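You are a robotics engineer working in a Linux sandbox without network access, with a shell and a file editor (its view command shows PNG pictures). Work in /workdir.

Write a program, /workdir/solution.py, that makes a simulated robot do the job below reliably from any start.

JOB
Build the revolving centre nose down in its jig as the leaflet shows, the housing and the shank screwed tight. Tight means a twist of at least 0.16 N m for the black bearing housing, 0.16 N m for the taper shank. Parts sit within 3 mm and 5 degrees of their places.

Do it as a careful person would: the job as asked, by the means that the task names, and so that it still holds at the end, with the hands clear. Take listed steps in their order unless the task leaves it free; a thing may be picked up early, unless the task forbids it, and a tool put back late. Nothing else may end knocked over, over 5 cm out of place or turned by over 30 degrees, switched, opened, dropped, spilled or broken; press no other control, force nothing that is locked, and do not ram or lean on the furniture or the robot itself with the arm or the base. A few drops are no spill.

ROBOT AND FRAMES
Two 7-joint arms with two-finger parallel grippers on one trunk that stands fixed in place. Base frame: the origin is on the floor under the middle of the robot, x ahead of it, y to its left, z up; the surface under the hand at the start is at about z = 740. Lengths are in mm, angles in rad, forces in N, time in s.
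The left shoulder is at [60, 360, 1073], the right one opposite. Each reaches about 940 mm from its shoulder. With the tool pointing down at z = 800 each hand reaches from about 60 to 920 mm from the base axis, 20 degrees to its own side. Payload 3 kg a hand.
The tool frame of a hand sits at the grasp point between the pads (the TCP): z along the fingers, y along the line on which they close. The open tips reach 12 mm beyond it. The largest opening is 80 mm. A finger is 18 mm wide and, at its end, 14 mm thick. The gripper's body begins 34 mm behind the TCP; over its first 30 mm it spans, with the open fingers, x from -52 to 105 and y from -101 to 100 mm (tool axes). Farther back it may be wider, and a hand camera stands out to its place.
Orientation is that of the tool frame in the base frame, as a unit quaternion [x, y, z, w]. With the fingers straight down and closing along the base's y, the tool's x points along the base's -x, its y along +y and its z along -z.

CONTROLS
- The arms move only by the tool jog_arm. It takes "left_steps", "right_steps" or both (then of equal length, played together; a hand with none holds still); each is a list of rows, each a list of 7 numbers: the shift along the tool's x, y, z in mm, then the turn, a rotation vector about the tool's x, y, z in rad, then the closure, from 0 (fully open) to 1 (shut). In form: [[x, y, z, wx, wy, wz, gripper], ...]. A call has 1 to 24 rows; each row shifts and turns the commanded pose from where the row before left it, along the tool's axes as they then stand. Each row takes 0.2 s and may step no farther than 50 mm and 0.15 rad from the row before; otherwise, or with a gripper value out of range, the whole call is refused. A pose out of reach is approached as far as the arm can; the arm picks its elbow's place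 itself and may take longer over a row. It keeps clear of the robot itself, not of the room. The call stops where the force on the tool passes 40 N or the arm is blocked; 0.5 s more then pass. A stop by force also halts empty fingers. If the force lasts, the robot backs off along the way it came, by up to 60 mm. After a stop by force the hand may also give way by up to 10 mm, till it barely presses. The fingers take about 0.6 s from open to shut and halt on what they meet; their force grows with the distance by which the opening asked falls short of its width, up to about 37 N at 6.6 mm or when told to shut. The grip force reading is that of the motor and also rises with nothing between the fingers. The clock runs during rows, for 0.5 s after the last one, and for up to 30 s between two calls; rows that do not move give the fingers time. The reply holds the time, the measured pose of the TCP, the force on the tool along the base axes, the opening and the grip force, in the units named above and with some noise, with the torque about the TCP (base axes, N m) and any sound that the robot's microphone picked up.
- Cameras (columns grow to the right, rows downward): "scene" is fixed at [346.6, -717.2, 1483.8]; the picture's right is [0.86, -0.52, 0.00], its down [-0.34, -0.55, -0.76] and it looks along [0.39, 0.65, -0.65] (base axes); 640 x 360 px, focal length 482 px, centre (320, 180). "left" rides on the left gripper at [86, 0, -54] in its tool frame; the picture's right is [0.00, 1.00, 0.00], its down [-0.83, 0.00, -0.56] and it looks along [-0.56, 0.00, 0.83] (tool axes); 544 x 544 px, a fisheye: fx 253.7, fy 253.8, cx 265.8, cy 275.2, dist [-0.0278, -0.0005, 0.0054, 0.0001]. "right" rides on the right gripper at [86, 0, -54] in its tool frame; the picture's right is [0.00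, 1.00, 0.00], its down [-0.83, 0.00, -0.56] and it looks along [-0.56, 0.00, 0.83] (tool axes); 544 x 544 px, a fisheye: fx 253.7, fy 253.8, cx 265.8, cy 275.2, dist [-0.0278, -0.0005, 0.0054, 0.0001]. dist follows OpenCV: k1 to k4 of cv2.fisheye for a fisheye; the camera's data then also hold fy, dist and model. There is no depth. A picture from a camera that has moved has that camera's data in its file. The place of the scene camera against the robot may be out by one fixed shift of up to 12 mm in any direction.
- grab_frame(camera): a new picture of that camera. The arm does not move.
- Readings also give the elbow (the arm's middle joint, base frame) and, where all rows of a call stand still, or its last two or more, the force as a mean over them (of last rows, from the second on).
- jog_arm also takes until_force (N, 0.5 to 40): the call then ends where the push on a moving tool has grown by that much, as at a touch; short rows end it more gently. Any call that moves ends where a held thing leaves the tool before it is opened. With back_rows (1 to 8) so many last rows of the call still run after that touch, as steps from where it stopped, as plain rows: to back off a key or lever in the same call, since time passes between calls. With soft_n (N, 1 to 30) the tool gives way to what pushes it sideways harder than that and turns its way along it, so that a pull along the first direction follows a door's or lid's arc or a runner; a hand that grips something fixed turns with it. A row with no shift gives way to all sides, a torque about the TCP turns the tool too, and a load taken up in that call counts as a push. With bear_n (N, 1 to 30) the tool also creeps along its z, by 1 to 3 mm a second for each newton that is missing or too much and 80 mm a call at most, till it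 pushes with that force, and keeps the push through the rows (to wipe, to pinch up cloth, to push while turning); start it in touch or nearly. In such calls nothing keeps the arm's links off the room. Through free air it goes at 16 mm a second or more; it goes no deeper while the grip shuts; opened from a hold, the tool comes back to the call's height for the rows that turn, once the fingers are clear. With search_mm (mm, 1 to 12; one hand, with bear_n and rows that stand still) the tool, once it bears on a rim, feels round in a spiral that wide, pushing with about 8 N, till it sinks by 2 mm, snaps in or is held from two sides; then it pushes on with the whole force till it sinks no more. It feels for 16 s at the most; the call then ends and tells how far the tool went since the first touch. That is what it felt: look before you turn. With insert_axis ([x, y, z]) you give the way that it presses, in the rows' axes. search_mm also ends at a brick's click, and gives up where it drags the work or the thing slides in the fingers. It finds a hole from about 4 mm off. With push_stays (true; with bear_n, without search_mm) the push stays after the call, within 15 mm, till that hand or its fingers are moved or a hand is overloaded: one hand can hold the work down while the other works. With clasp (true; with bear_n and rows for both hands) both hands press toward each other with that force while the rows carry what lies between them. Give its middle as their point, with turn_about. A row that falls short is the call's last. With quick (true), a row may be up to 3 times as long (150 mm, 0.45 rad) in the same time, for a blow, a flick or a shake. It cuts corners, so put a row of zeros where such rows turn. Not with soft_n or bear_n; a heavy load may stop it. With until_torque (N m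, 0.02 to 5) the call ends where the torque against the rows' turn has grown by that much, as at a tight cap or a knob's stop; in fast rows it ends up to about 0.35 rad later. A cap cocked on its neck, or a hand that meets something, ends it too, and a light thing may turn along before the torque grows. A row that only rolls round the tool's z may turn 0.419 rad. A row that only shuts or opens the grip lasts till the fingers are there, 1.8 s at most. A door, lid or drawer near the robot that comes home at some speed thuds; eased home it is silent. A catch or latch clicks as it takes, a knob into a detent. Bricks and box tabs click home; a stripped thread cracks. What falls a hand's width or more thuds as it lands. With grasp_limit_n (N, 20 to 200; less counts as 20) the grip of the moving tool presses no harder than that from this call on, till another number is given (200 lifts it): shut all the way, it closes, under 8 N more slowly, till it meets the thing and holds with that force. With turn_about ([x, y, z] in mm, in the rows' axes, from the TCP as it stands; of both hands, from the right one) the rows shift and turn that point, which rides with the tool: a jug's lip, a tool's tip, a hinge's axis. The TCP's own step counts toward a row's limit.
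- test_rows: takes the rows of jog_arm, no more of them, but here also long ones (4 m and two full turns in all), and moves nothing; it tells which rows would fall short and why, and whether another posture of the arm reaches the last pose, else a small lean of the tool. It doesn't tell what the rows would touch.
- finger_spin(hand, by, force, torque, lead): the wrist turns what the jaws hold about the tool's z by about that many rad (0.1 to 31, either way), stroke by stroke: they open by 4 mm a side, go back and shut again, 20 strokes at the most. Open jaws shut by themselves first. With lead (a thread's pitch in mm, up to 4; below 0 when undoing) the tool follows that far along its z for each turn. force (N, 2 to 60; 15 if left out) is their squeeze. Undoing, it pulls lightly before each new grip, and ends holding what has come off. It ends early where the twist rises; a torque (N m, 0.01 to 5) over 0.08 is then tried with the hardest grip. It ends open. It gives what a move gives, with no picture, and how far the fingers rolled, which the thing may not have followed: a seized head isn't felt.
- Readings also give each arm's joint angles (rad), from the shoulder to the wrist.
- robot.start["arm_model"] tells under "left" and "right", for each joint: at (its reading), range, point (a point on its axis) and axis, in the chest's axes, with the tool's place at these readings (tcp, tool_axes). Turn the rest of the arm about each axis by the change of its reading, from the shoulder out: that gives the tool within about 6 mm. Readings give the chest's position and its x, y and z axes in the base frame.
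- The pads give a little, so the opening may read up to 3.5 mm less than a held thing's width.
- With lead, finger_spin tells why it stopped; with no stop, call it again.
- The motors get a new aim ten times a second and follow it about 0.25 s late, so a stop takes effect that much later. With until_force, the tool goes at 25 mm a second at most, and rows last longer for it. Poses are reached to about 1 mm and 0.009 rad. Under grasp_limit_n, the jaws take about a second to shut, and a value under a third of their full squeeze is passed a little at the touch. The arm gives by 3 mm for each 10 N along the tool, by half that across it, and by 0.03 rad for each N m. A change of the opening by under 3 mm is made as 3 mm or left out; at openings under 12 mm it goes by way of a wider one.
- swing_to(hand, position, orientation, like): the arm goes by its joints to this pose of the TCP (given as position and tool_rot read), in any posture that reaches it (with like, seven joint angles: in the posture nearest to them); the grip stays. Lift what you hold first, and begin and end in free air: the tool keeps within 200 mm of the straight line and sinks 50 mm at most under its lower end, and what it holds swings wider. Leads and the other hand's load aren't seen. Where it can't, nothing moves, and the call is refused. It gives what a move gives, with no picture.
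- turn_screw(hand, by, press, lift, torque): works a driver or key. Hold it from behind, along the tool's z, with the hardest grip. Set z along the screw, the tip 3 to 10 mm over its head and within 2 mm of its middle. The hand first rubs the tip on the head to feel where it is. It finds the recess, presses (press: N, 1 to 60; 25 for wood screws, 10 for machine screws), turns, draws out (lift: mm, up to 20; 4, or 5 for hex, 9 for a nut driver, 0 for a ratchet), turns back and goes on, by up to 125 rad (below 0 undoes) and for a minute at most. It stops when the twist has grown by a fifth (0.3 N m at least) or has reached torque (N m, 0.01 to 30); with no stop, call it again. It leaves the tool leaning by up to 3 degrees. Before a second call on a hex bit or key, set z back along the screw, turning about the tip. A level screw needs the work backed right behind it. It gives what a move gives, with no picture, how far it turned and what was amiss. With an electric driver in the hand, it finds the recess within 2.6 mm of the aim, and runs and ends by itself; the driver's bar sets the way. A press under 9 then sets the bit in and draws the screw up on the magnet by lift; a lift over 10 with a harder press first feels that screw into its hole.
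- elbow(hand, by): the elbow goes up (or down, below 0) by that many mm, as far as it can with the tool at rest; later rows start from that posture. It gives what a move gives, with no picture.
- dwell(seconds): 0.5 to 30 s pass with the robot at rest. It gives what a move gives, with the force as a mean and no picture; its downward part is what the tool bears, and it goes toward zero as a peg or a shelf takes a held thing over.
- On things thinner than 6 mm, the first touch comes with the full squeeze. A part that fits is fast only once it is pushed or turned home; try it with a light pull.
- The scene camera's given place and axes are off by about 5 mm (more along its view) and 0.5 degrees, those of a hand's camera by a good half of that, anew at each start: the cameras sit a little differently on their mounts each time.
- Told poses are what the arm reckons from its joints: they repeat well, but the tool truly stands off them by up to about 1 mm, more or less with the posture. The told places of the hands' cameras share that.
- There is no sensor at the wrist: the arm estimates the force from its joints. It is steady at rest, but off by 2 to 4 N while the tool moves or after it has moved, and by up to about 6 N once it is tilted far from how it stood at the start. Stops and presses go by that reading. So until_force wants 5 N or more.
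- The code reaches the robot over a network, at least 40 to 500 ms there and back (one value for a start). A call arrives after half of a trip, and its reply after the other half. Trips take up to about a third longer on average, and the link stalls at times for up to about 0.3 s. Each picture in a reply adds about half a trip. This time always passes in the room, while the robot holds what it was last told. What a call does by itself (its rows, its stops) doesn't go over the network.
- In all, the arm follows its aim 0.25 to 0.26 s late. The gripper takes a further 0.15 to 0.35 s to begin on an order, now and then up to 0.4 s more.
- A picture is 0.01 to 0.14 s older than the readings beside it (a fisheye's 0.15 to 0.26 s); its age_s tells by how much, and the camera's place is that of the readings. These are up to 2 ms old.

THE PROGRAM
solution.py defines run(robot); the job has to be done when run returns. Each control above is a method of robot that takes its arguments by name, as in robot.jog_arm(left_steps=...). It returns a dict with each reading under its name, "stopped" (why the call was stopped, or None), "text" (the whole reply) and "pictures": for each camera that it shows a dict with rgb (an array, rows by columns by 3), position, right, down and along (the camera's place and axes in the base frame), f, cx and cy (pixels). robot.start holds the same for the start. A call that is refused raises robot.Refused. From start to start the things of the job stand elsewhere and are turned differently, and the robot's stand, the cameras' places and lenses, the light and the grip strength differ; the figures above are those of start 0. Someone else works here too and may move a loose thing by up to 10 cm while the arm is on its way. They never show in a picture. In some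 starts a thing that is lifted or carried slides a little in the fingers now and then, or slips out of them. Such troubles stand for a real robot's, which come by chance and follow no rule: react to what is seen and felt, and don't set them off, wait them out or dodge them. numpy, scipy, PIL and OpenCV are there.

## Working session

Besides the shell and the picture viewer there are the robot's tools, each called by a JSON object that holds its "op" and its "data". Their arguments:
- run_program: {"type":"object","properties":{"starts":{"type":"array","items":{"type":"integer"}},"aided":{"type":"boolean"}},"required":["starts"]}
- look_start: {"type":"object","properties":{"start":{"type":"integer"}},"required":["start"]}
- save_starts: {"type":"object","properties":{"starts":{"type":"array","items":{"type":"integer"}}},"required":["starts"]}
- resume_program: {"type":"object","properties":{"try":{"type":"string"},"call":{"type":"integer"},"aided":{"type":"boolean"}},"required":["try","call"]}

Start 0 reads:
t: 0.0
left_position: [525.9, 291.9, 1066.1]
left_tool_rot: [0.0, 1.0, 0.0, 0.0]
left_force: [0.0, 0.0, 0.0]
left_ft_torque: [0.0, 0.0, 0.0]
left_finger_gap: 79.9
left_grip_force: 0.1
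left_joint angles: [0.037, -0.223, 0.105, 2.332, 0.026, 1.031, 0.124]
left_elbow: [69.9, 350.9, 1398.9]
right_position: [631.3, -187.1, 1098.8]
right_tool_rot: [0.0, 1.0, 0.0, 0.0]
right_force: [0.0, 0.0, 0.0]
right_ft_torque: [0.0, 0.0, 0.0]
right_finger_gap: 79.9
right_grip_force: 0.1
right_joint angles: [0.208, 0.129, 0.091, 1.833, -0.014, 1.18, 0.302]
right_elbow: [177.9, -327.1, 1375.9]
chest position: [-0.1, 0.1, 1072.9]
chest axes: [[1.0, 0.0, 0.0], [0.0, 1.0, 0.0], [0.0, 0.0, 1.0]]
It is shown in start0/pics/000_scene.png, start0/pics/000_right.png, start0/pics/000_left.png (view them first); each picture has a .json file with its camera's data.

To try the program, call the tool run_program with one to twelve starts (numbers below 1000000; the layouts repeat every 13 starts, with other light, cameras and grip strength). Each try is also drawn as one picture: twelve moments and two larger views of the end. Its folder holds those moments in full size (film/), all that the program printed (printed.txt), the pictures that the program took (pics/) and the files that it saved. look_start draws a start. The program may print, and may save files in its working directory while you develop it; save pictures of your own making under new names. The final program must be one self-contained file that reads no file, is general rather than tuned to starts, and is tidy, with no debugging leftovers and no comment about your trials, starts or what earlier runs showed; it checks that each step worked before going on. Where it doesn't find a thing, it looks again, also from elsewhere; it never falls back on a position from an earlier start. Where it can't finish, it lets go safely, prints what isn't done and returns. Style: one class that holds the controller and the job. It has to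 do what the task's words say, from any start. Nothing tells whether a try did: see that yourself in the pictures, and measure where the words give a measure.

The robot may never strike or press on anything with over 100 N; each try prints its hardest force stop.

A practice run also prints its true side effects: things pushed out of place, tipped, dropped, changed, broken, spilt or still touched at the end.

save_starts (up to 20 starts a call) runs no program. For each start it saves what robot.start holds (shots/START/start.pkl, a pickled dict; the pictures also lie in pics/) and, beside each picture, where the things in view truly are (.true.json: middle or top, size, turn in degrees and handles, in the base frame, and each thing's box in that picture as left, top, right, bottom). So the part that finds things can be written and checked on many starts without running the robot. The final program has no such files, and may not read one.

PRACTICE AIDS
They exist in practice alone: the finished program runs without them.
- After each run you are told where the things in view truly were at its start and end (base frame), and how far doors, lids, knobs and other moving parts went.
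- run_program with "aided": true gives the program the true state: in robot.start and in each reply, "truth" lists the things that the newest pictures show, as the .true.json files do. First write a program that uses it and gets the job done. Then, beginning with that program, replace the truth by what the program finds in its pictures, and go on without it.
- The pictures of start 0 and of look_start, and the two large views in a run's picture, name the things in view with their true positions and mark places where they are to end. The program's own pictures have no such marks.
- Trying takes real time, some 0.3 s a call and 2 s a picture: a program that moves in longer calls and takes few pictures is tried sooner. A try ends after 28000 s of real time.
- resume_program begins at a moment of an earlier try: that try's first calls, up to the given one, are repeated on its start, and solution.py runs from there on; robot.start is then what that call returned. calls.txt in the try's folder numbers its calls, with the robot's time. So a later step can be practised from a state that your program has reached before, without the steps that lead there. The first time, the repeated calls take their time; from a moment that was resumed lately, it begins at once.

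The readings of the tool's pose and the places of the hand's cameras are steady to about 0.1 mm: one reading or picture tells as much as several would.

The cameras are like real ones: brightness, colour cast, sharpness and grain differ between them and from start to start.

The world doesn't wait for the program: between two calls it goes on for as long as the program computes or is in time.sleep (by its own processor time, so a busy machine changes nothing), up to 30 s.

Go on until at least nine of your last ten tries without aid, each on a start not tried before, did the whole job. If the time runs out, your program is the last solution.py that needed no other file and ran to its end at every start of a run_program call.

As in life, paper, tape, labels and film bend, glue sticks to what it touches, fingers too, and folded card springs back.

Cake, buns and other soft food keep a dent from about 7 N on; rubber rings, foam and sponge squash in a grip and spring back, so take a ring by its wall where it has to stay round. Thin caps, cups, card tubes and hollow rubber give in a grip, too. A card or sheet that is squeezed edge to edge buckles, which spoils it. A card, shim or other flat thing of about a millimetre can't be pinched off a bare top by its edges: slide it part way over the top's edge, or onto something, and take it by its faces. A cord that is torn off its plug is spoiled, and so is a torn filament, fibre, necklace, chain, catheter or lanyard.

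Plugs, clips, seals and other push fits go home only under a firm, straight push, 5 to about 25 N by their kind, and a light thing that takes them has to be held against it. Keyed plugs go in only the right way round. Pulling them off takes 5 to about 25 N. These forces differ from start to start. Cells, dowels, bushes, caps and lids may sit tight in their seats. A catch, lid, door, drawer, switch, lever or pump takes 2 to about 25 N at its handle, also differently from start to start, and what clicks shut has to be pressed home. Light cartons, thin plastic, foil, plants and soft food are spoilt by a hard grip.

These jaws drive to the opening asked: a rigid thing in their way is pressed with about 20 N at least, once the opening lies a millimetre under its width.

```bash
cd /workdir; ls -laR . | head -50; for f in start0/pics/*.json; do echo $f; cat $f; echo; done; nproc; free -g; python3 -c "import cv2, scipy, numpy; print(cv2.__version__, scipy.__version__, numpy.__version__)"
```

```text
.:
total 16
drwxr-xr-x  4 agent agent 4096 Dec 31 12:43 .
drwxr-xr-x 22 root  root  4096 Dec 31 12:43 ..
drwxr-xr-x  2 agent agent 4096 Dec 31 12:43 pics
drwxr-xr-x  3 agent agent 4096 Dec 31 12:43 start0

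./pics:
total 8
drwxr-xr-x 2 agent agent 4096 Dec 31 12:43 .
drwxr-xr-x 4 agent agent 4096 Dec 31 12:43 ..

./start0:
total 12
drwxr-xr-x 3 agent agent 4096 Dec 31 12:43 .
drwxr-xr-x 4 agent agent 4096 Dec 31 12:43 ..
drwxr-xr-x 2 agent agent 4096 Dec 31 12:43 pics

./start0/pics:
total 1184
drwxr-xr-x 2 agent agent   4096 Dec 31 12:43 .
drwxr-xr-x 3 agent agent   4096 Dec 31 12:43 ..
-rw-r--r-- 1 agent agent    272 Jan  1  1970 000_left.json
-rw-r--r-- 1 agent agent 403403 Jan  1  1970 000_left.png
-rw-r--r-- 1 agent agent    271 Jan  1  1970 000_right.json
-rw-r--r-- 1 agent agent 406199 Jan  1  1970 000_right.png
-rw-r--r-- 1 agent agent    196 Jan  1  1970 000_scene.json
-rw-r--r-- 1 agent agent 375783 Jan  1  1970 000_scene.png
start0/pics/000_left.json
{"position": [438.9, 292.3, 1120.1], "right": [0.0011, 1.0, -0.0011], "down": [0.8274, -0.0003, 0.5617], "along": [0.5617, -0.0016, -0.8274], "f": 253.7, "cx": 265.8, "cy": 275.2, "fy": 253.8, "dist": [-0.0278, -0.0005, 0.0054, 0.0001], "model": "fisheye", "age_s": 0.207}
start0/pics/000_right.json
{"position": [545.3, -187.4, 1153.1], "right": [-0.0003, 1.0, -0.0019], "down": [0.827, 0.0012, 0.5623], "along": [0.5623, -0.0014, -0.827], "f": 253.7, "cx": 265.8, "cy": 275.2, "fy": 253.8, "dist": [-0.0278, -0.0005, 0.0054, 0.0001], "model": "fisheye", "age_s": 0.212}
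start0/pics/000_scene.json
{"position": [346.6, -717.2, 1483.8], "right": [0.8558, -0.5173, 0.0], "down": [-0.335, -0.5543, -0.7619], "along": [0.3941, 0.6521, -0.6477], "f": 482.3, "cx": 320.0, "cy": 180.0, "age_s": 0.077}
2
               total        used        free      shared  buff/cache   available
Mem:               3           0           3           0           0           3
Swap:              0           0           0
4.12.0 1.16.1 2.3.5
```

View /workdir/start0/pics/000_scene.png

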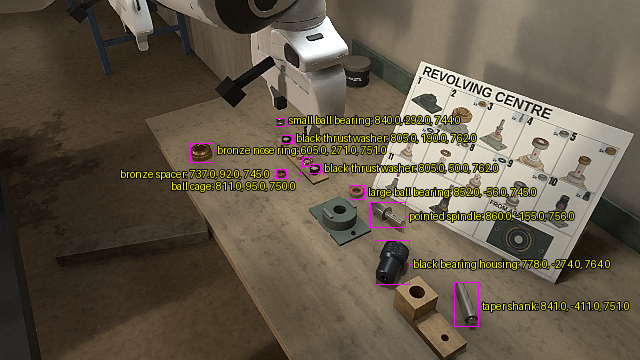

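View /workdir/start0/pics/000_right.png

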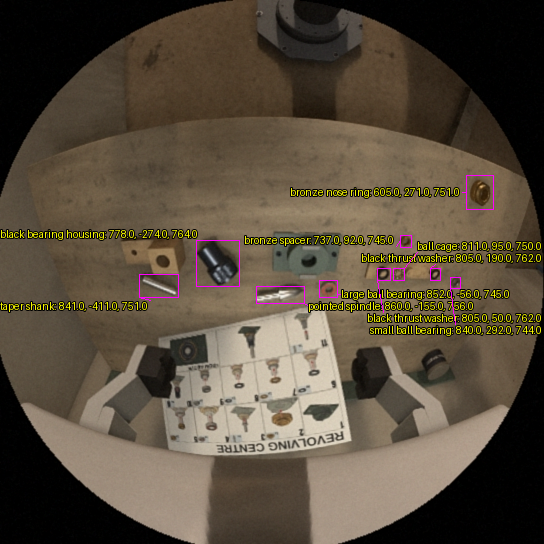

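View /workdir/start0/pics/000_left.png

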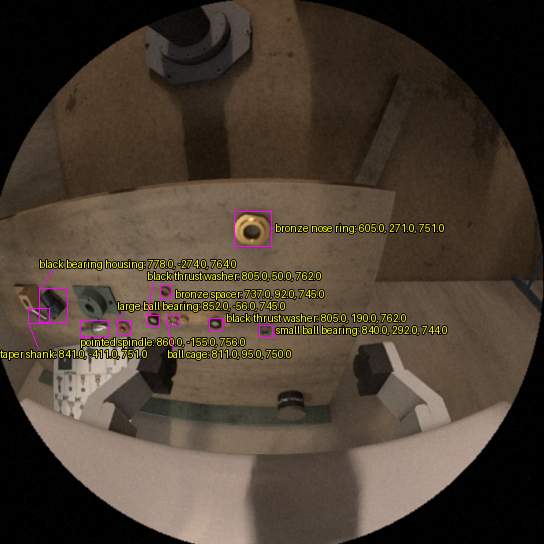

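{"op": "save_starts", "data": {"starts": [0,1,2,3,4,5,6,7,8,9,10,11,12]}}

```text
shots/0: start.pkl, pics/000_scene.true.json, pics/000_right.true.json, pics/000_left.true.json
shots/1: start.pkl, pics/000_scene.true.json, pics/000_right.true.json, pics/000_left.true.json
shots/2: start.pkl, pics/000_scene.true.json, pics/000_right.true.json, pics/000_left.true.json
shots/3: start.pkl, pics/000_scene.true.json, pics/000_right.true.json, pics/000_left.true.json
shots/4: start.pkl, pics/000_scene.true.json, pics/000_right.true.json, pics/000_left.true.json
shots/5: start.pkl, pics/000_scene.true.json, pics/000_right.true.json, pics/000_left.true.json
shots/6: start.pkl, pics/000_scene.true.json, pics/000_right.true.json, pics/000_left.true.json
shots/7: start.pkl, pics/000_scene.true.json, pics/000_right.true.json, pics/000_left.true.json
shots/8: start.pkl, pics/000_scene.true.json, pics/000_right.true.json, pics/000_left.true.json
shots/9: start.pkl, pics/000_scene.true.json, pics/000_right.true.json, pics/000_left.true.json
shots/10: start.pkl, pics/000_scene.true.json, pics/000_right.true.json, pics/000_left.true.json
shots/11: start.pkl, pics/000_scene.true.json, pics/000_right.true.json, pics/000_left.true.json
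shots/12: start.pkl, pics/000_scene.true.json, pics/000_right.true.json, pics/000_left.true.json
```

{"op": "look_start", "data": {"start": 1}}

```text
t: 0.0
left_position: [545.0, 199.3, 1062.6]
left_tool_rot: [0.001, 1.0, 0.001, 0.0]
left_force: [0.0, 0.0, 0.0]
left_ft_torque: [0.0, 0.0, 0.0]
left_finger_gap: 80.0
left_grip_force: 0.1
left_joint angles: [0.236, -0.099, 0.084, 2.208, 0.007, 1.033, 0.312]
left_elbow: [107.8, 342.2, 1396.1]
right_position: [591.7, -281.9, 1090.0]
right_tool_rot: [0.0, 1.0, 0.0, 0.001]
right_force: [0.0, 0.0, 0.0]
right_ft_torque: [0.0, 0.0, 0.0]
right_finger_gap: 80.0
right_grip_force: 0.1
right_joint angles: [0.094, -0.045, 0.051, 2.073, 0.003, 1.114, 0.145]
right_elbow: [127.1, -349.1, 1392.1]
chest position: [-0.0, 0.0, 1073.0]
chest axes: [[1.0, 0.0, 0.0], [0.0, 1.0, 0.0], [0.0, 0.0, 1.0]]
pictures: runs/002_start1/pics/000_scene.png, runs/002_start1/pics/000_right.png, runs/002_start1/pics/000_left.png
```

```bash
cd /workdir; ls -la shots/0 shots/0/pics; cat shots/0/pics/000_right.true.json; echo; python3 -c "
import pickle
d=pickle.load(open('shots/0/start.pkl','rb'))
for k,v in d.items():
    if k=='pictures':
        for c,p in v.items(): print(c,{a:(b if a!='rgb' else b.shape) for a,b in p.items()})
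    else: print(k,repr(v))
"
```

```text
shots/0:
total 2428
drwxr-xr-x  3 agent agent    4096 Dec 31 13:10 .
drwxr-xr-x 15 agent agent    4096 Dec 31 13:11 ..
drwxr-xr-x  2 agent agent    4096 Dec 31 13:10 pics
-rw-r--r--  1 agent agent 2471650 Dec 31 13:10 start.pkl

shots/0/pics:
total 1204
drwxr-xr-x 2 agent agent   4096 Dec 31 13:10 .
drwxr-xr-x 3 agent agent   4096 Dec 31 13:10 ..
-rw-r--r-- 1 agent agent    272 Jan  1  1970 000_left.json
-rw-r--r-- 1 agent agent 413768 Jan  1  1970 000_left.png
-rw-r--r-- 1 agent agent   1773 Jan  1  1970 000_left.true.json
-rw-r--r-- 1 agent agent    271 Jan  1  1970 000_right.json
-rw-r--r-- 1 agent agent 410579 Jan  1  1970 000_right.png
-rw-r--r-- 1 agent agent   1778 Jan  1  1970 000_right.true.json
-rw-r--r-- 1 agent agent    196 Jan  1  1970 000_scene.json
-rw-r--r-- 1 agent agent 365001 Jan  1  1970 000_scene.png
-rw-r--r-- 1 agent agent   1778 Jan  1  1970 000_scene.true.json
{"time_s": 0.0, "things": [{"name": "bronze nose ring", "centre": [605.0, 271.0, 751.0], "size": [58.0, 50.0, 22.0], "yaw": -101.0, "tilt": 0, "foot_top_z": [740.0, 762.0], "box": [466, 175, 493, 209]}, {"name": "pointed spindle", "centre": [860.0, -155.0, 756.0], "size": [32.0, 32.0, 98.0], "yaw": -170.0, "tilt": 84, "foot_top_z": [730.0, 782.0], "box": [256, 286, 304, 303]}, {"name": "large ball bearing", "centre": [852.0, -56.0, 745.0], "size": [35.0, 35.0, 11.0], "yaw": 168.0, "tilt": 0, "foot_top_z": [740.0, 751.0], "box": [319, 280, 337, 297]}, {"name": "bronze spacer", "centre": [737.0, 92.0, 745.0], "size": [23.0, 23.0, 10.0], "yaw": 121.0, "tilt": 0, "foot_top_z": [740.0, 750.0], "box": [400, 235, 411, 247]}, {"name": "black thrust washer", "centre": [805.0, 190.0, 762.0], "size": [28.0, 28.0, 4.0], "yaw": -90.0, "tilt": 0, "foot_top_z": [760.0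, 764.0], "box": [430, 268, 440, 280]}, {"name": "ball cage", "centre": [811.0, 95.0, 750.0], "size": [28.0, 28.0, 5.0], "yaw": -86.0, "tilt": 0, "foot_top_z": [748.0, 753.0], "box": [393, 268, 404, 280]}, {"name": "black thrust washer", "centre": [805.0, 50.0, 762.0], "size": [28.0, 28.0, 4.0], "yaw": -90.0, "tilt": 0, "foot_top_z": [760.0, 764.0], "box": [377, 268, 390, 280]}, {"name": "small ball bearing", "centre": [840.0, 292.0, 744.0], "size": [28.0, 28.0, 9.0], "yaw": -153.0, "tilt": 0, "foot_top_z": [740.0, 749.0], "box": [450, 277, 460, 288]}, {"name": "black bearing housing", "centre": [778.0, -274.0, 764.0], "size": [50.0, 50.0, 71.0], "yaw": -147.0, "tilt": 97, "foot_top_z": [735.0, 794.0], "box": [196, 240, 239, 286]}, {"name": "taper shank", "centre": [841.0, -411.0, 751.0], "size": [24.0, 24.0, 85.0], "yaw": 62.0, "tilt": 91, "foot_top_z": [738.0, 764.0], "box": [139, 274, 178, 297]}]}
stopped None
text 't: 0.0\nleft_position: [525.9, 291.9, 1066.1]\nleft_tool_rot: [0.0, 1.0, 0.0, 0.0]\nleft_force: [0.0, 0.0, 0.0]\nleft_ft_torque: [0.0, 0.0, 0.0]\nleft_finger_gap: 79.9\nleft_grip_force: 0.1\nleft_joint angles: [0.037, -0.223, 0.105, 2.332, 0.026, 1.031, 0.124]\nleft_elbow: [69.9, 350.9, 1398.9]\nright_position: [631.3, -187.1, 1098.8]\nright_tool_rot: [0.0, 1.0, 0.0, 0.0]\nright_force: [0.0, 0.0, 0.0]\nright_ft_torque: [0.0, 0.0, 0.0]\nright_finger_gap: 79.9\nright_grip_force: 0.1\nright_joint angles: [0.208, 0.129, 0.091, 1.833, -0.014, 1.18, 0.302]\nright_elbow: [177.9, -327.1, 1375.9]\nchest position: [-0.1, 0.1, 1072.9]\nchest axes: [[1.0, 0.0, 0.0], [0.0, 1.0, 0.0], [0.0, 0.0, 1.0]]'
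t 0.0
left_position [525.9, 291.9, 1066.1]
left_tool_rot [0.0, 1.0, 0.0, 0.0]
left_force [0.0, 0.0, 0.0]
left_ft_torque [0.0, 0.0, 0.0]
left_finger_gap 79.9
left_grip_force 0.1
left_joint angles [0.037, -0.223, 0.105, 2.332, 0.026, 1.031, 0.124]
left_elbow [69.9, 350.9, 1398.9]
right_position [631.3, -187.1, 1098.8]
right_tool_rot [0.0, 1.0, 0.0, 0.0]
right_force [0.0, 0.0, 0.0]
right_ft_torque [0.0, 0.0, 0.0]
right_finger_gap 79.9
right_grip_force 0.1
right_joint angles [0.208, 0.129, 0.091, 1.833, -0.014, 1.18, 0.302]
right_elbow [177.9, -327.1, 1375.9]
chest position [-0.1, 0.1, 1072.9]
chest axes [[1.0, 0.0, 0.0], [0.0, 1.0, 0.0], [0.0, 0.0, 1.0]]
scene {'position': array([ 346.6, -717.2, 1483.8]), 'right': array([ 0.8558, -0.5173,  0.    ]), 'down': array([-0.335 , -0.5543, -0.7619]), 'along': array([ 0.3941,  0.6521, -0.6477]), 'f': 482.3, 'cx': 320.0, 'cy': 180.0, 'age_s': 0.077, 'rgb': (360, 640, 3)}
right {'position': array([ 545.3, -187.4, 1153.1]), 'right': array([-3.0e-04,  1.0e+00, -1.9e-03]), 'down': array([0.827 , 0.0012, 0.5623]), 'along': array([ 0.5623, -0.0014, -0.827 ]), 'f': 253.7, 'cx': 265.8, 'cy': 275.2, 'fy': 253.8, 'dist': array([-0.0278, -0.0005,  0.0054,  0.0001]), 'model': 'fisheye', 'age_s': 0.212, 'rgb': (544, 544, 3)}
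left {'position': array([ 438.9,  292.3, 1120.1]), 'right': array([ 0.0011,  1.    , -0.0011]), 'down': array([ 8.274e-01, -3.000e-04,  5.617e-01]), 'along': array([ 0.5617, -0.0016, -0.8274]), 'f': 253.7, 'cx': 265.8, 'cy': 275.2, 'fy': 253.8, 'dist': array([-0.0278, -0.0005,  0.0054,  0.0001]), 'model': 'fisheye', 'age_s': 0.207, 'rgb': (544, 544, 3)}
arm_model {'left': {'at': [0.03683, -0.22375, 0.10385, 2.33246, 0.02635, 1.03184, 0.12392], 'range': [[-2.86234, 2.86234], [-1.72788, 1.72788], [-2.86234, 2.86234], [0.10472, 3.03687], [-2.86234, 2.86234], [-0.57596, 3.12414], [-3.64774, 2.07694]], 'point': [[60.0, 360.0, 0.0], [60.0, 360.0, 0.0], [-10.1, 362.6, 308.1], [69.6, 351.1, 326.3], [438.3, 302.7, 200.0], [438.3, 302.7, 200.0], [525.6, 291.8, 93.0]], 'axis': [[0.0, 0.0, -1.0], [0.0369, 0.9993, 0.0], [0.2217, -0.0082, -0.9751], [0.1377, 0.9902, 0.023], [-0.8516, 0.1065, 0.5133], [0.1243, 0.9922, 0.0004], [-0.0001, -0.0004, 1.0]], 'slides': [False, False, False, False, False, False, False], 'tcp': [525.7, 291.9, -7.0], 'tool_axes': [[-1.0, 0.0007, -0.0001], [0.0007, 1.0, 0.0004], [0.0001, 0.0004, -1.0]]}, 'right': {'at': [0.20735, 0.12898, 0.09146, 1.83329, -0.01309, 1.17897, 0.30264], 'range': [[-2.86234, 2.86234], [-1.72788, 1.72788], [-2.86234, 2.86234], [0.10472, 3.03687], [-2.86234, 2.86234], [-0.57596, 3.12414], [-3.64774, 2.07694]], 'point': [[60.0, -360.0, 0.0], [60.0, -360.0, 0.0], [99.8, -351.6, 313.4], [178.0, -327.5, 302.8], [547.1, -213.2, 232.7], [547.1, -213.2, 232.7], [631.2, -186.9, 125.8]], 'axis': [[0.0, 0.0, 1.0], [-0.2059, 0.9786, 0.0], [0.1259, 0.0265, 0.9917], [-0.2937, 0.9558, 0.0117], [0.8824, 0.2758, -0.3812], [-0.2985, 0.9544, -0.0004], [0.0008, -0.0002, -1.0]], 'slides': [False, False, False, False, False, False, False], 'tcp': [631.3, -187.0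, 25.8], 'tool_axes': [[-1.0, -0.0005, -0.0008], [-0.0005, 1.0, -0.0002], [0.0008, -0.0002, -1.0]]}}
```

View /workdir/runs/002_start1/pics/000_scene.png

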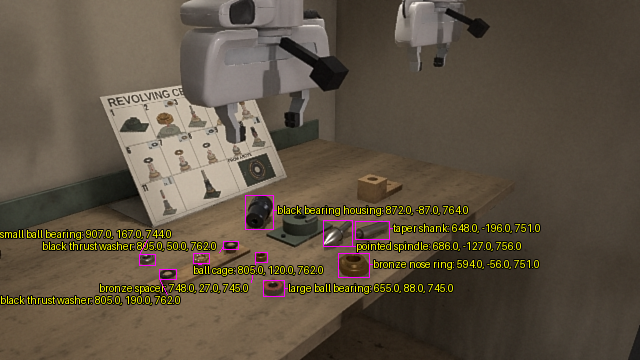

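```bash
cd /workdir; mkdir -p tmp; cat > tmp/sheet.py <<'E'
import json,cv2,numpy as np
for s in range(13):
    th={}
    for c in ['scene','left','right']:
        for t in json.load(open(f'shots/{s}/pics/000_{c}.true.json'))['things']:
            th[(t['name'],tuple(t['centre']))]=t
    print('start',s)
    for k,t in sorted(th.items()):
        print('   ',t['name'],t['centre'],t['size'],t['yaw'],t['tilt'],t['foot_top_z'], {a:b for a,b in t.items() if a not in('name','centre','size','yaw','tilt','foot_top_z','box')})
ims=[cv2.imread(f'shots/{s}/pics/000_scene.png') for s in range(12)]
cv2.imwrite('tmp/scenes.png',np.vstack([np.hstack(ims[i*3:i*3+3]) for i in range(4)]))
ims=[cv2.imread(f'shots/{s}/pics/000_right.png') for s in range(12)]
cv2.imwrite('tmp/rights.png',np.vstack([np.hstack(ims[i*4:i*4+4]) for i in range(3)]))
E
python3 tmp/sheet.py
```

```text
start 0
    ball cage [811.0, 95.0, 750.0] [28.0, 28.0, 5.0] -86.0 0 [748.0, 753.0] {}
    black bearing housing [778.0, -274.0, 764.0] [50.0, 50.0, 71.0] -147.0 97 [735.0, 794.0] {}
    black thrust washer [805.0, 50.0, 762.0] [28.0, 28.0, 4.0] -90.0 0 [760.0, 764.0] {}
    black thrust washer [805.0, 190.0, 762.0] [28.0, 28.0, 4.0] -90.0 0 [760.0, 764.0] {}
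    bronze nose ring [605.0, 271.0, 751.0] [58.0, 50.0, 22.0] -101.0 0 [740.0, 762.0] {}
    bronze spacer [737.0, 92.0, 745.0] [23.0, 23.0, 10.0] 121.0 0 [740.0, 750.0] {}
    large ball bearing [852.0, -56.0, 745.0] [35.0, 35.0, 11.0] 168.0 0 [740.0, 751.0] {}
    pointed spindle [860.0, -155.0, 756.0] [32.0, 32.0, 98.0] -170.0 84 [730.0, 782.0] {}
    small ball bearing [840.0, 292.0, 744.0] [28.0, 28.0, 9.0] -153.0 0 [740.0, 749.0] {}
    taper shank [841.0, -411.0, 751.0] [24.0, 24.0, 85.0] 62.0 91 [738.0, 764.0] {}
start 1
    ball cage [805.0, 120.0, 762.0] [28.0, 28.0, 5.0] -90.0 0 [760.0, 765.0] {}
    black bearing housing [872.0, -87.0, 764.0] [50.0, 50.0, 71.0] 122.0 97 [735.0, 794.0] {}
    black thrust washer [805.0, 50.0, 762.0] [28.0, 28.0, 4.0] -90.0 0 [760.0, 764.0] {}
    black thrust washer [805.0, 190.0, 762.0] [28.0, 28.0, 4.0] -90.0 0 [760.0, 764.0] {}
    bronze nose ring [594.0, -56.0, 751.0] [58.0, 50.0, 22.0] 144.0 0 [740.0, 762.0] {}
    bronze spacer [748.0, 27.0, 745.0] [23.0, 23.0, 10.0] -59.0 0 [740.0, 750.0] {}
    large ball bearing [655.0, 88.0, 745.0] [35.0, 35.0, 11.0] 24.0 0 [740.0, 751.0] {}
    pointed spindle [686.0, -127.0, 756.0] [32.0, 32.0, 98.0] 6.0 84 [732.0, 779.0] {}
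    small ball bearing [907.0, 167.0, 744.0] [28.0, 28.0, 9.0] 36.0 0 [740.0, 749.0] {}
    taper shank [648.0, -196.0, 751.0] [24.0, 24.0, 85.0] -101.0 91 [738.0, 764.0] {}
start 2
    ball cage [800.0, 199.0, 756.0] [28.0, 28.0, 5.0] -84.0 27 [746.0, 766.0] {}
    black bearing housing [645.0, -138.0, 764.0] [50.0, 50.0, 71.0] -108.0 97 [735.0, 794.0] {}
    black thrust washer [805.0, 150.0, 762.0] [28.0, 28.0, 4.0] -90.0 0 [760.0, 764.0] {}
    black thrust washer [805.0, 290.0, 762.0] [28.0, 28.0, 4.0] -90.0 0 [760.0, 764.0] {}
    bronze nose ring [848.0, 385.0, 751.0] [58.0, 50.0, 22.0] -170.0 0 [740.0, 762.0] {}
    bronze spacer [747.0, 119.0, 745.0] [23.0, 23.0, 10.0] -85.0 0 [740.0, 750.0] {}
    large ball bearing [717.0, 394.0, 745.0] [35.0, 35.0, 11.0] 30.0 0 [740.0, 751.0] {}
    pointed spindle [644.0, -8.0, 756.0] [32.0, 32.0, 98.0] 74.0 84 [732.0, 779.0] {}
    small ball bearing [864.0, 241.0, 744.0] [28.0, 28.0, 9.0] 98.0 0 [740.0, 749.0] {}
    taper shank [856.0, -126.0, 751.0] [24.0, 24.0, 85.0] 111.0 91 [738.0, 764.0] {}
start 3
    ball cage [805.0, 220.0, 762.0] [28.0, 28.0, 5.0] -90.0 0 [760.0, 765.0] {}
    black bearing housing [700.0, -281.0, 764.0] [50.0, 50.0, 71.0] 78.0 97 [735.0, 794.0] {}
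    black thrust washer [805.0, 150.0, 762.0] [28.0, 28.0, 4.0] -90.0 0 [760.0, 764.0] {}
    black thrust washer [805.0, 290.0, 762.0] [28.0, 28.0, 4.0] -90.0 0 [760.0, 764.0] {}
    bronze nose ring [643.0, -187.0, 751.0] [58.0, 50.0, 22.0] 134.0 0 [740.0, 762.0] {}
    bronze spacer [692.0, 199.0, 745.0] [23.0, 23.0, 10.0] 166.0 0 [740.0, 750.0] {}
    large ball bearing [668.0, -71.0, 745.0] [35.0, 35.0, 11.0] -63.0 0 [740.0, 751.0] {}
    pointed spindle [810.0, -163.0, 756.0] [32.0, 32.0, 98.0] -70.0 84 [731.0, 781.0] {}
    small ball bearing [629.0, 52.0, 744.0] [28.0, 28.0, 9.0] 15.0 0 [740.0, 749.0] {}
    taper shank [851.0, -319.0, 751.0] [24.0, 24.0, 85.0] 13.0 91 [738.0, 764.0] {}
start 4
    ball cage [805.0, 120.0, 762.0] [28.0, 28.0, 5.0] -90.0 0 [760.0, 765.0] {}
    black bearing housing [641.0, 4.0, 764.0] [50.0, 50.0, 71.0] 111.0 97 [735.0, 794.0] {}
    black thrust washer [805.0, 50.0, 762.0] [28.0, 28.0, 4.0] -90.0 0 [760.0, 764.0] {}
    black thrust washer [805.0, 190.0, 762.0] [28.0, 28.0, 4.0] -90.0 0 [760.0, 764.0] {}
    bronze nose ring [740.0, -255.0, 751.0] [58.0, 50.0, 22.0] 164.0 0 [740.0, 762.0] {}
    bronze spacer [724.0, 104.0, 745.0] [23.0, 23.0, 10.0] 1.0 0 [740.0, 750.0] {}
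    large ball bearing [828.0, -242.0, 745.0] [35.0, 35.0, 11.0] -158.0 0 [740.0, 751.0] {}
    pointed spindle [708.0, -209.0, 756.0] [32.0, 32.0, 98.0] 79.0 84 [734.0, 778.0] {}
    small ball bearing [894.0, -177.0, 744.0] [28.0, 28.0, 9.0] -30.0 0 [740.0, 749.0] {}
    taper shank [709.0, -511.0, 751.0] [24.0, 24.0, 85.0] -167.0 91 [738.0, 764.0] {}
start 5
    ball cage [809.0, 89.0, 757.0] [28.0, 28.0, 5.0] -93.0 30 [747.0, 767.0] {}
    black bearing housing [873.0, -19.0, 764.0] [50.0, 50.0, 71.0] -43.0 97 [735.0, 794.0] {}
    black thrust washer [805.0, 0.0, 762.0] [28.0, 28.0, 4.0] -90.0 0 [760.0, 764.0] {}
    black thrust washer [805.0, 140.0, 762.0] [28.0, 28.0, 4.0] -90.0 0 [760.0, 764.0] {}
    bronze nose ring [625.0, -64.0, 751.0] [58.0, 50.0, 22.0] 101.0 0 [740.0, 762.0] {}
    bronze spacer [666.0, -240.0, 745.0] [23.0, 23.0, 10.0] -23.0 0 [740.0, 750.0] {}
    large ball bearing [639.0, 39.0, 745.0] [35.0, 35.0, 11.0] 12.0 0 [740.0, 751.0] {}
    pointed spindle [829.0, -251.0, 756.0] [32.0, 32.0, 98.0] 127.0 84 [735.0, 777.0] {}
    small ball bearing [790.0, 235.0, 744.0] [28.0, 28.0, 9.0] -151.0 0 [740.0, 749.0] {}
    taper shank [656.0, -417.0, 751.0] [24.0, 24.0, 85.0] 70.0 91 [738.0, 764.0] {}
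start 6
    ball cage [805.0, 50.0, 757.0] [28.0, 28.0, 5.0] -84.0 30 [747.0, 767.0] {}
    black bearing housing [595.0, -223.0, 764.0] [50.0, 50.0, 71.0] -108.0 97 [735.0, 794.0] {}
    black thrust washer [805.0, 0.0, 762.0] [28.0, 28.0, 4.0] -90.0 0 [760.0, 764.0] {}
    black thrust washer [805.0, 140.0, 762.0] [28.0, 28.0, 4.0] -90.0 0 [760.0, 764.0] {}
    bronze nose ring [615.0, 76.0, 751.0] [58.0, 50.0, 22.0] 88.0 0 [740.0, 762.0] {}
    bronze spacer [881.0, -145.0, 745.0] [23.0, 23.0, 10.0] 103.0 0 [740.0, 750.0] {}
    large ball bearing [731.0, 103.0, 745.0] [35.0, 35.0, 11.0] 2.0 0 [740.0, 751.0] {}
    pointed spindle [707.0, -249.0, 756.0] [32.0, 32.0, 98.0] 62.0 84 [732.0, 779.0] {}
    small ball bearing [637.0, -115.0, 744.0] [28.0, 28.0, 9.0] -28.0 0 [740.0, 749.0] {}
    taper shank [810.0, -308.0, 751.0] [24.0, 24.0, 85.0] 117.0 91 [738.0, 764.0] {}
start 7
    ball cage [809.0, 94.0, 750.0] [28.0, 28.0, 5.0] -90.0 0 [748.0, 753.0] {}
    black bearing housing [673.0, -341.0, 764.0] [50.0, 50.0, 71.0] 114.0 97 [735.0, 794.0] {}
    black thrust washer [805.0, 0.0, 762.0] [28.0, 28.0, 4.0] -90.0 0 [760.0, 764.0] {}
    black thrust washer [805.0, 140.0, 762.0] [28.0, 28.0, 4.0] -90.0 0 [760.0, 764.0] {}
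    bronze nose ring [847.0, -253.0, 751.0] [58.0, 50.0, 22.0] 152.0 0 [740.0, 762.0] {}
    bronze spacer [865.0, 94.0, 745.0] [23.0, 23.0, 10.0] -145.0 0 [740.0, 750.0] {}
    large ball bearing [709.0, 206.0, 745.0] [35.0, 35.0, 11.0] 147.0 0 [740.0, 751.0] {}
    pointed spindle [688.0, -231.0, 756.0] [32.0, 32.0, 98.0] -26.0 84 [732.0, 779.0] {}
    small ball bearing [654.0, -108.0, 744.0] [28.0, 28.0, 9.0] 177.0 0 [740.0, 749.0] {}
    taper shank [854.0, -574.0, 751.0] [24.0, 24.0, 85.0] -10.0 91 [738.0, 764.0] {}
start 8
    ball cage [805.0, 220.0, 762.0] [28.0, 28.0, 5.0] -90.0 0 [760.0, 765.0] {}
    black bearing housing [882.0, -336.0, 764.0] [50.0, 50.0, 71.0] 22.0 97 [735.0, 794.0] {}
    black thrust washer [805.0, 150.0, 762.0] [28.0, 28.0, 4.0] -90.0 0 [760.0, 764.0] {}
    black thrust washer [805.0, 290.0, 762.0] [28.0, 28.0, 4.0] -90.0 0 [760.0, 764.0] {}
    bronze nose ring [675.0, -81.0, 751.0] [58.0, 50.0, 22.0] -76.0 0 [740.0, 762.0] {}
    bronze spacer [630.0, 234.0, 745.0] [23.0, 23.0, 10.0] 96.0 0 [740.0, 750.0] {}
    large ball bearing [676.0, 167.0, 745.0] [35.0, 35.0, 11.0] 40.0 0 [740.0, 751.0] {}
    pointed spindle [640.0, 27.0, 756.0] [32.0, 32.0, 98.0] -93.0 84 [732.0, 779.0] {}
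    small ball bearing [915.0, 349.0, 744.0] [28.0, 28.0, 9.0] 127.0 0 [740.0, 749.0] {}
    taper shank [644.0, -212.0, 751.0] [24.0, 24.0, 85.0] -83.0 91 [738.0, 764.0] {}
start 9
    ball cage [803.0, 219.0, 762.0] [28.0, 28.0, 5.0] -88.0 0 [760.0, 765.0] {}
    black bearing housing [791.0, -140.0, 764.0] [50.0, 50.0, 71.0] 89.0 97 [735.0, 794.0] {}
    black thrust washer [805.0, 150.0, 762.0] [28.0, 28.0, 4.0] -90.0 0 [760.0, 764.0] {}
    black thrust washer [805.0, 290.0, 762.0] [28.0, 28.0, 4.0] -90.0 0 [760.0, 764.0] {}
    bronze nose ring [633.0, 77.0, 751.0] [58.0, 50.0, 22.0] -28.0 0 [740.0, 762.0] {}
    bronze spacer [714.0, 359.0, 745.0] [23.0, 23.0, 10.0] 121.0 0 [740.0, 750.0] {}
    large ball bearing [837.0, -55.0, 745.0] [35.0, 35.0, 11.0] -65.0 0 [740.0, 751.0] {}
    pointed spindle [876.0, -353.0, 756.0] [32.0, 32.0, 98.0] -153.0 84 [732.0, 779.0] {}
    small ball bearing [633.0, -64.0, 744.0] [28.0, 28.0, 9.0] 117.0 0 [740.0, 749.0] {}
    taper shank [602.0, -241.0, 751.0] [24.0, 24.0, 85.0] 46.0 91 [738.0, 764.0] {}
start 10
    ball cage [803.0, 144.0, 750.0] [28.0, 28.0, 5.0] -95.0 0 [748.0, 753.0] {}
    black bearing housing [674.0, 108.0, 764.0] [50.0, 50.0, 71.0] 104.0 97 [735.0, 794.0] {}
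    black thrust washer [805.0, 50.0, 762.0] [28.0, 28.0, 4.0] -90.0 0 [760.0, 764.0] {}
    black thrust washer [805.0, 190.0, 762.0] [28.0, 28.0, 4.0] -90.0 0 [760.0, 764.0] {}
    bronze nose ring [828.0, -230.0, 751.0] [58.0, 50.0, 22.0] 84.0 0 [740.0, 762.0] {}
    bronze spacer [710.0, 254.0, 745.0] [23.0, 23.0, 10.0] 177.0 0 [740.0, 750.0] {}
    large ball bearing [604.0, -122.0, 745.0] [35.0, 35.0, 11.0] -53.0 0 [740.0, 751.0] {}
    pointed spindle [884.0, -107.0, 756.0] [32.0, 32.0, 98.0] 57.0 84 [735.0, 777.0] {}
    small ball bearing [746.0, 22.0, 744.0] [28.0, 28.0, 9.0] 59.0 0 [740.0, 749.0] {}
    taper shank [880.0, -346.0, 751.0] [24.0, 24.0, 85.0] -25.0 91 [738.0, 764.0] {}
start 11
    ball cage [804.0, 144.0, 750.0] [28.0, 28.0, 5.0] -92.0 0 [748.0, 753.0] {}
    black bearing housing [891.0, -293.0, 764.0] [50.0, 50.0, 71.0] 81.0 97 [735.0, 794.0] {}
    black thrust washer [805.0, 50.0, 762.0] [28.0, 28.0, 4.0] -90.0 0 [760.0, 764.0] {}
    black thrust washer [805.0, 190.0, 762.0] [28.0, 28.0, 4.0] -90.0 0 [760.0, 764.0] {}
    bronze nose ring [629.0, -171.0, 751.0] [58.0, 50.0, 22.0] 68.0 0 [740.0, 762.0] {}
    bronze spacer [589.0, 49.0, 745.0] [23.0, 23.0, 10.0] -94.0 0 [740.0, 750.0] {}
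    large ball bearing [728.0, 153.0, 745.0] [35.0, 35.0, 11.0] -9.0 0 [740.0, 751.0] {}
    pointed spindle [653.0, -543.0, 756.0] [32.0, 32.0, 98.0] 107.0 84 [732.0, 779.0] {}
    small ball bearing [873.0, 82.0, 744.0] [28.0, 28.0, 9.0] 55.0 0 [740.0, 749.0] {}
    taper shank [585.0, -370.0, 751.0] [24.0, 24.0, 85.0] -104.0 91 [738.0, 764.0] {}
start 12
    ball cage [805.0, 20.0, 762.0] [28.0, 28.0, 5.0] -90.0 0 [760.0, 765.0] {}
    black bearing housing [936.0, -214.0, 764.0] [50.0, 50.0, 71.0] 122.0 97 [735.0, 794.0] {}
    black thrust washer [805.0, -50.0, 762.0] [28.0, 28.0, 4.0] -90.0 0 [760.0, 764.0] {}
    black thrust washer [805.0, 90.0, 762.0] [28.0, 28.0, 4.0] -90.0 0 [760.0, 764.0] {}
    bronze nose ring [635.0, 145.0, 751.0] [58.0, 50.0, 22.0] 71.0 0 [740.0, 762.0] {}
    bronze spacer [748.0, 127.0, 745.0] [23.0, 23.0, 10.0] -136.0 0 [740.0, 750.0] {}
    large ball bearing [710.0, -70.0, 745.0] [35.0, 35.0, 11.0] 113.0 0 [740.0, 751.0] {}
    pointed spindle [635.0, -337.0, 756.0] [32.0, 32.0, 98.0] 120.0 84 [732.0, 779.0] {}
    small ball bearing [828.0, -130.0, 744.0] [28.0, 28.0, 9.0] -100.0 0 [740.0, 749.0] {}
    taper shank [802.0, -344.0, 751.0] [24.0, 24.0, 85.0] 16.0 91 [738.0, 764.0] {}
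```

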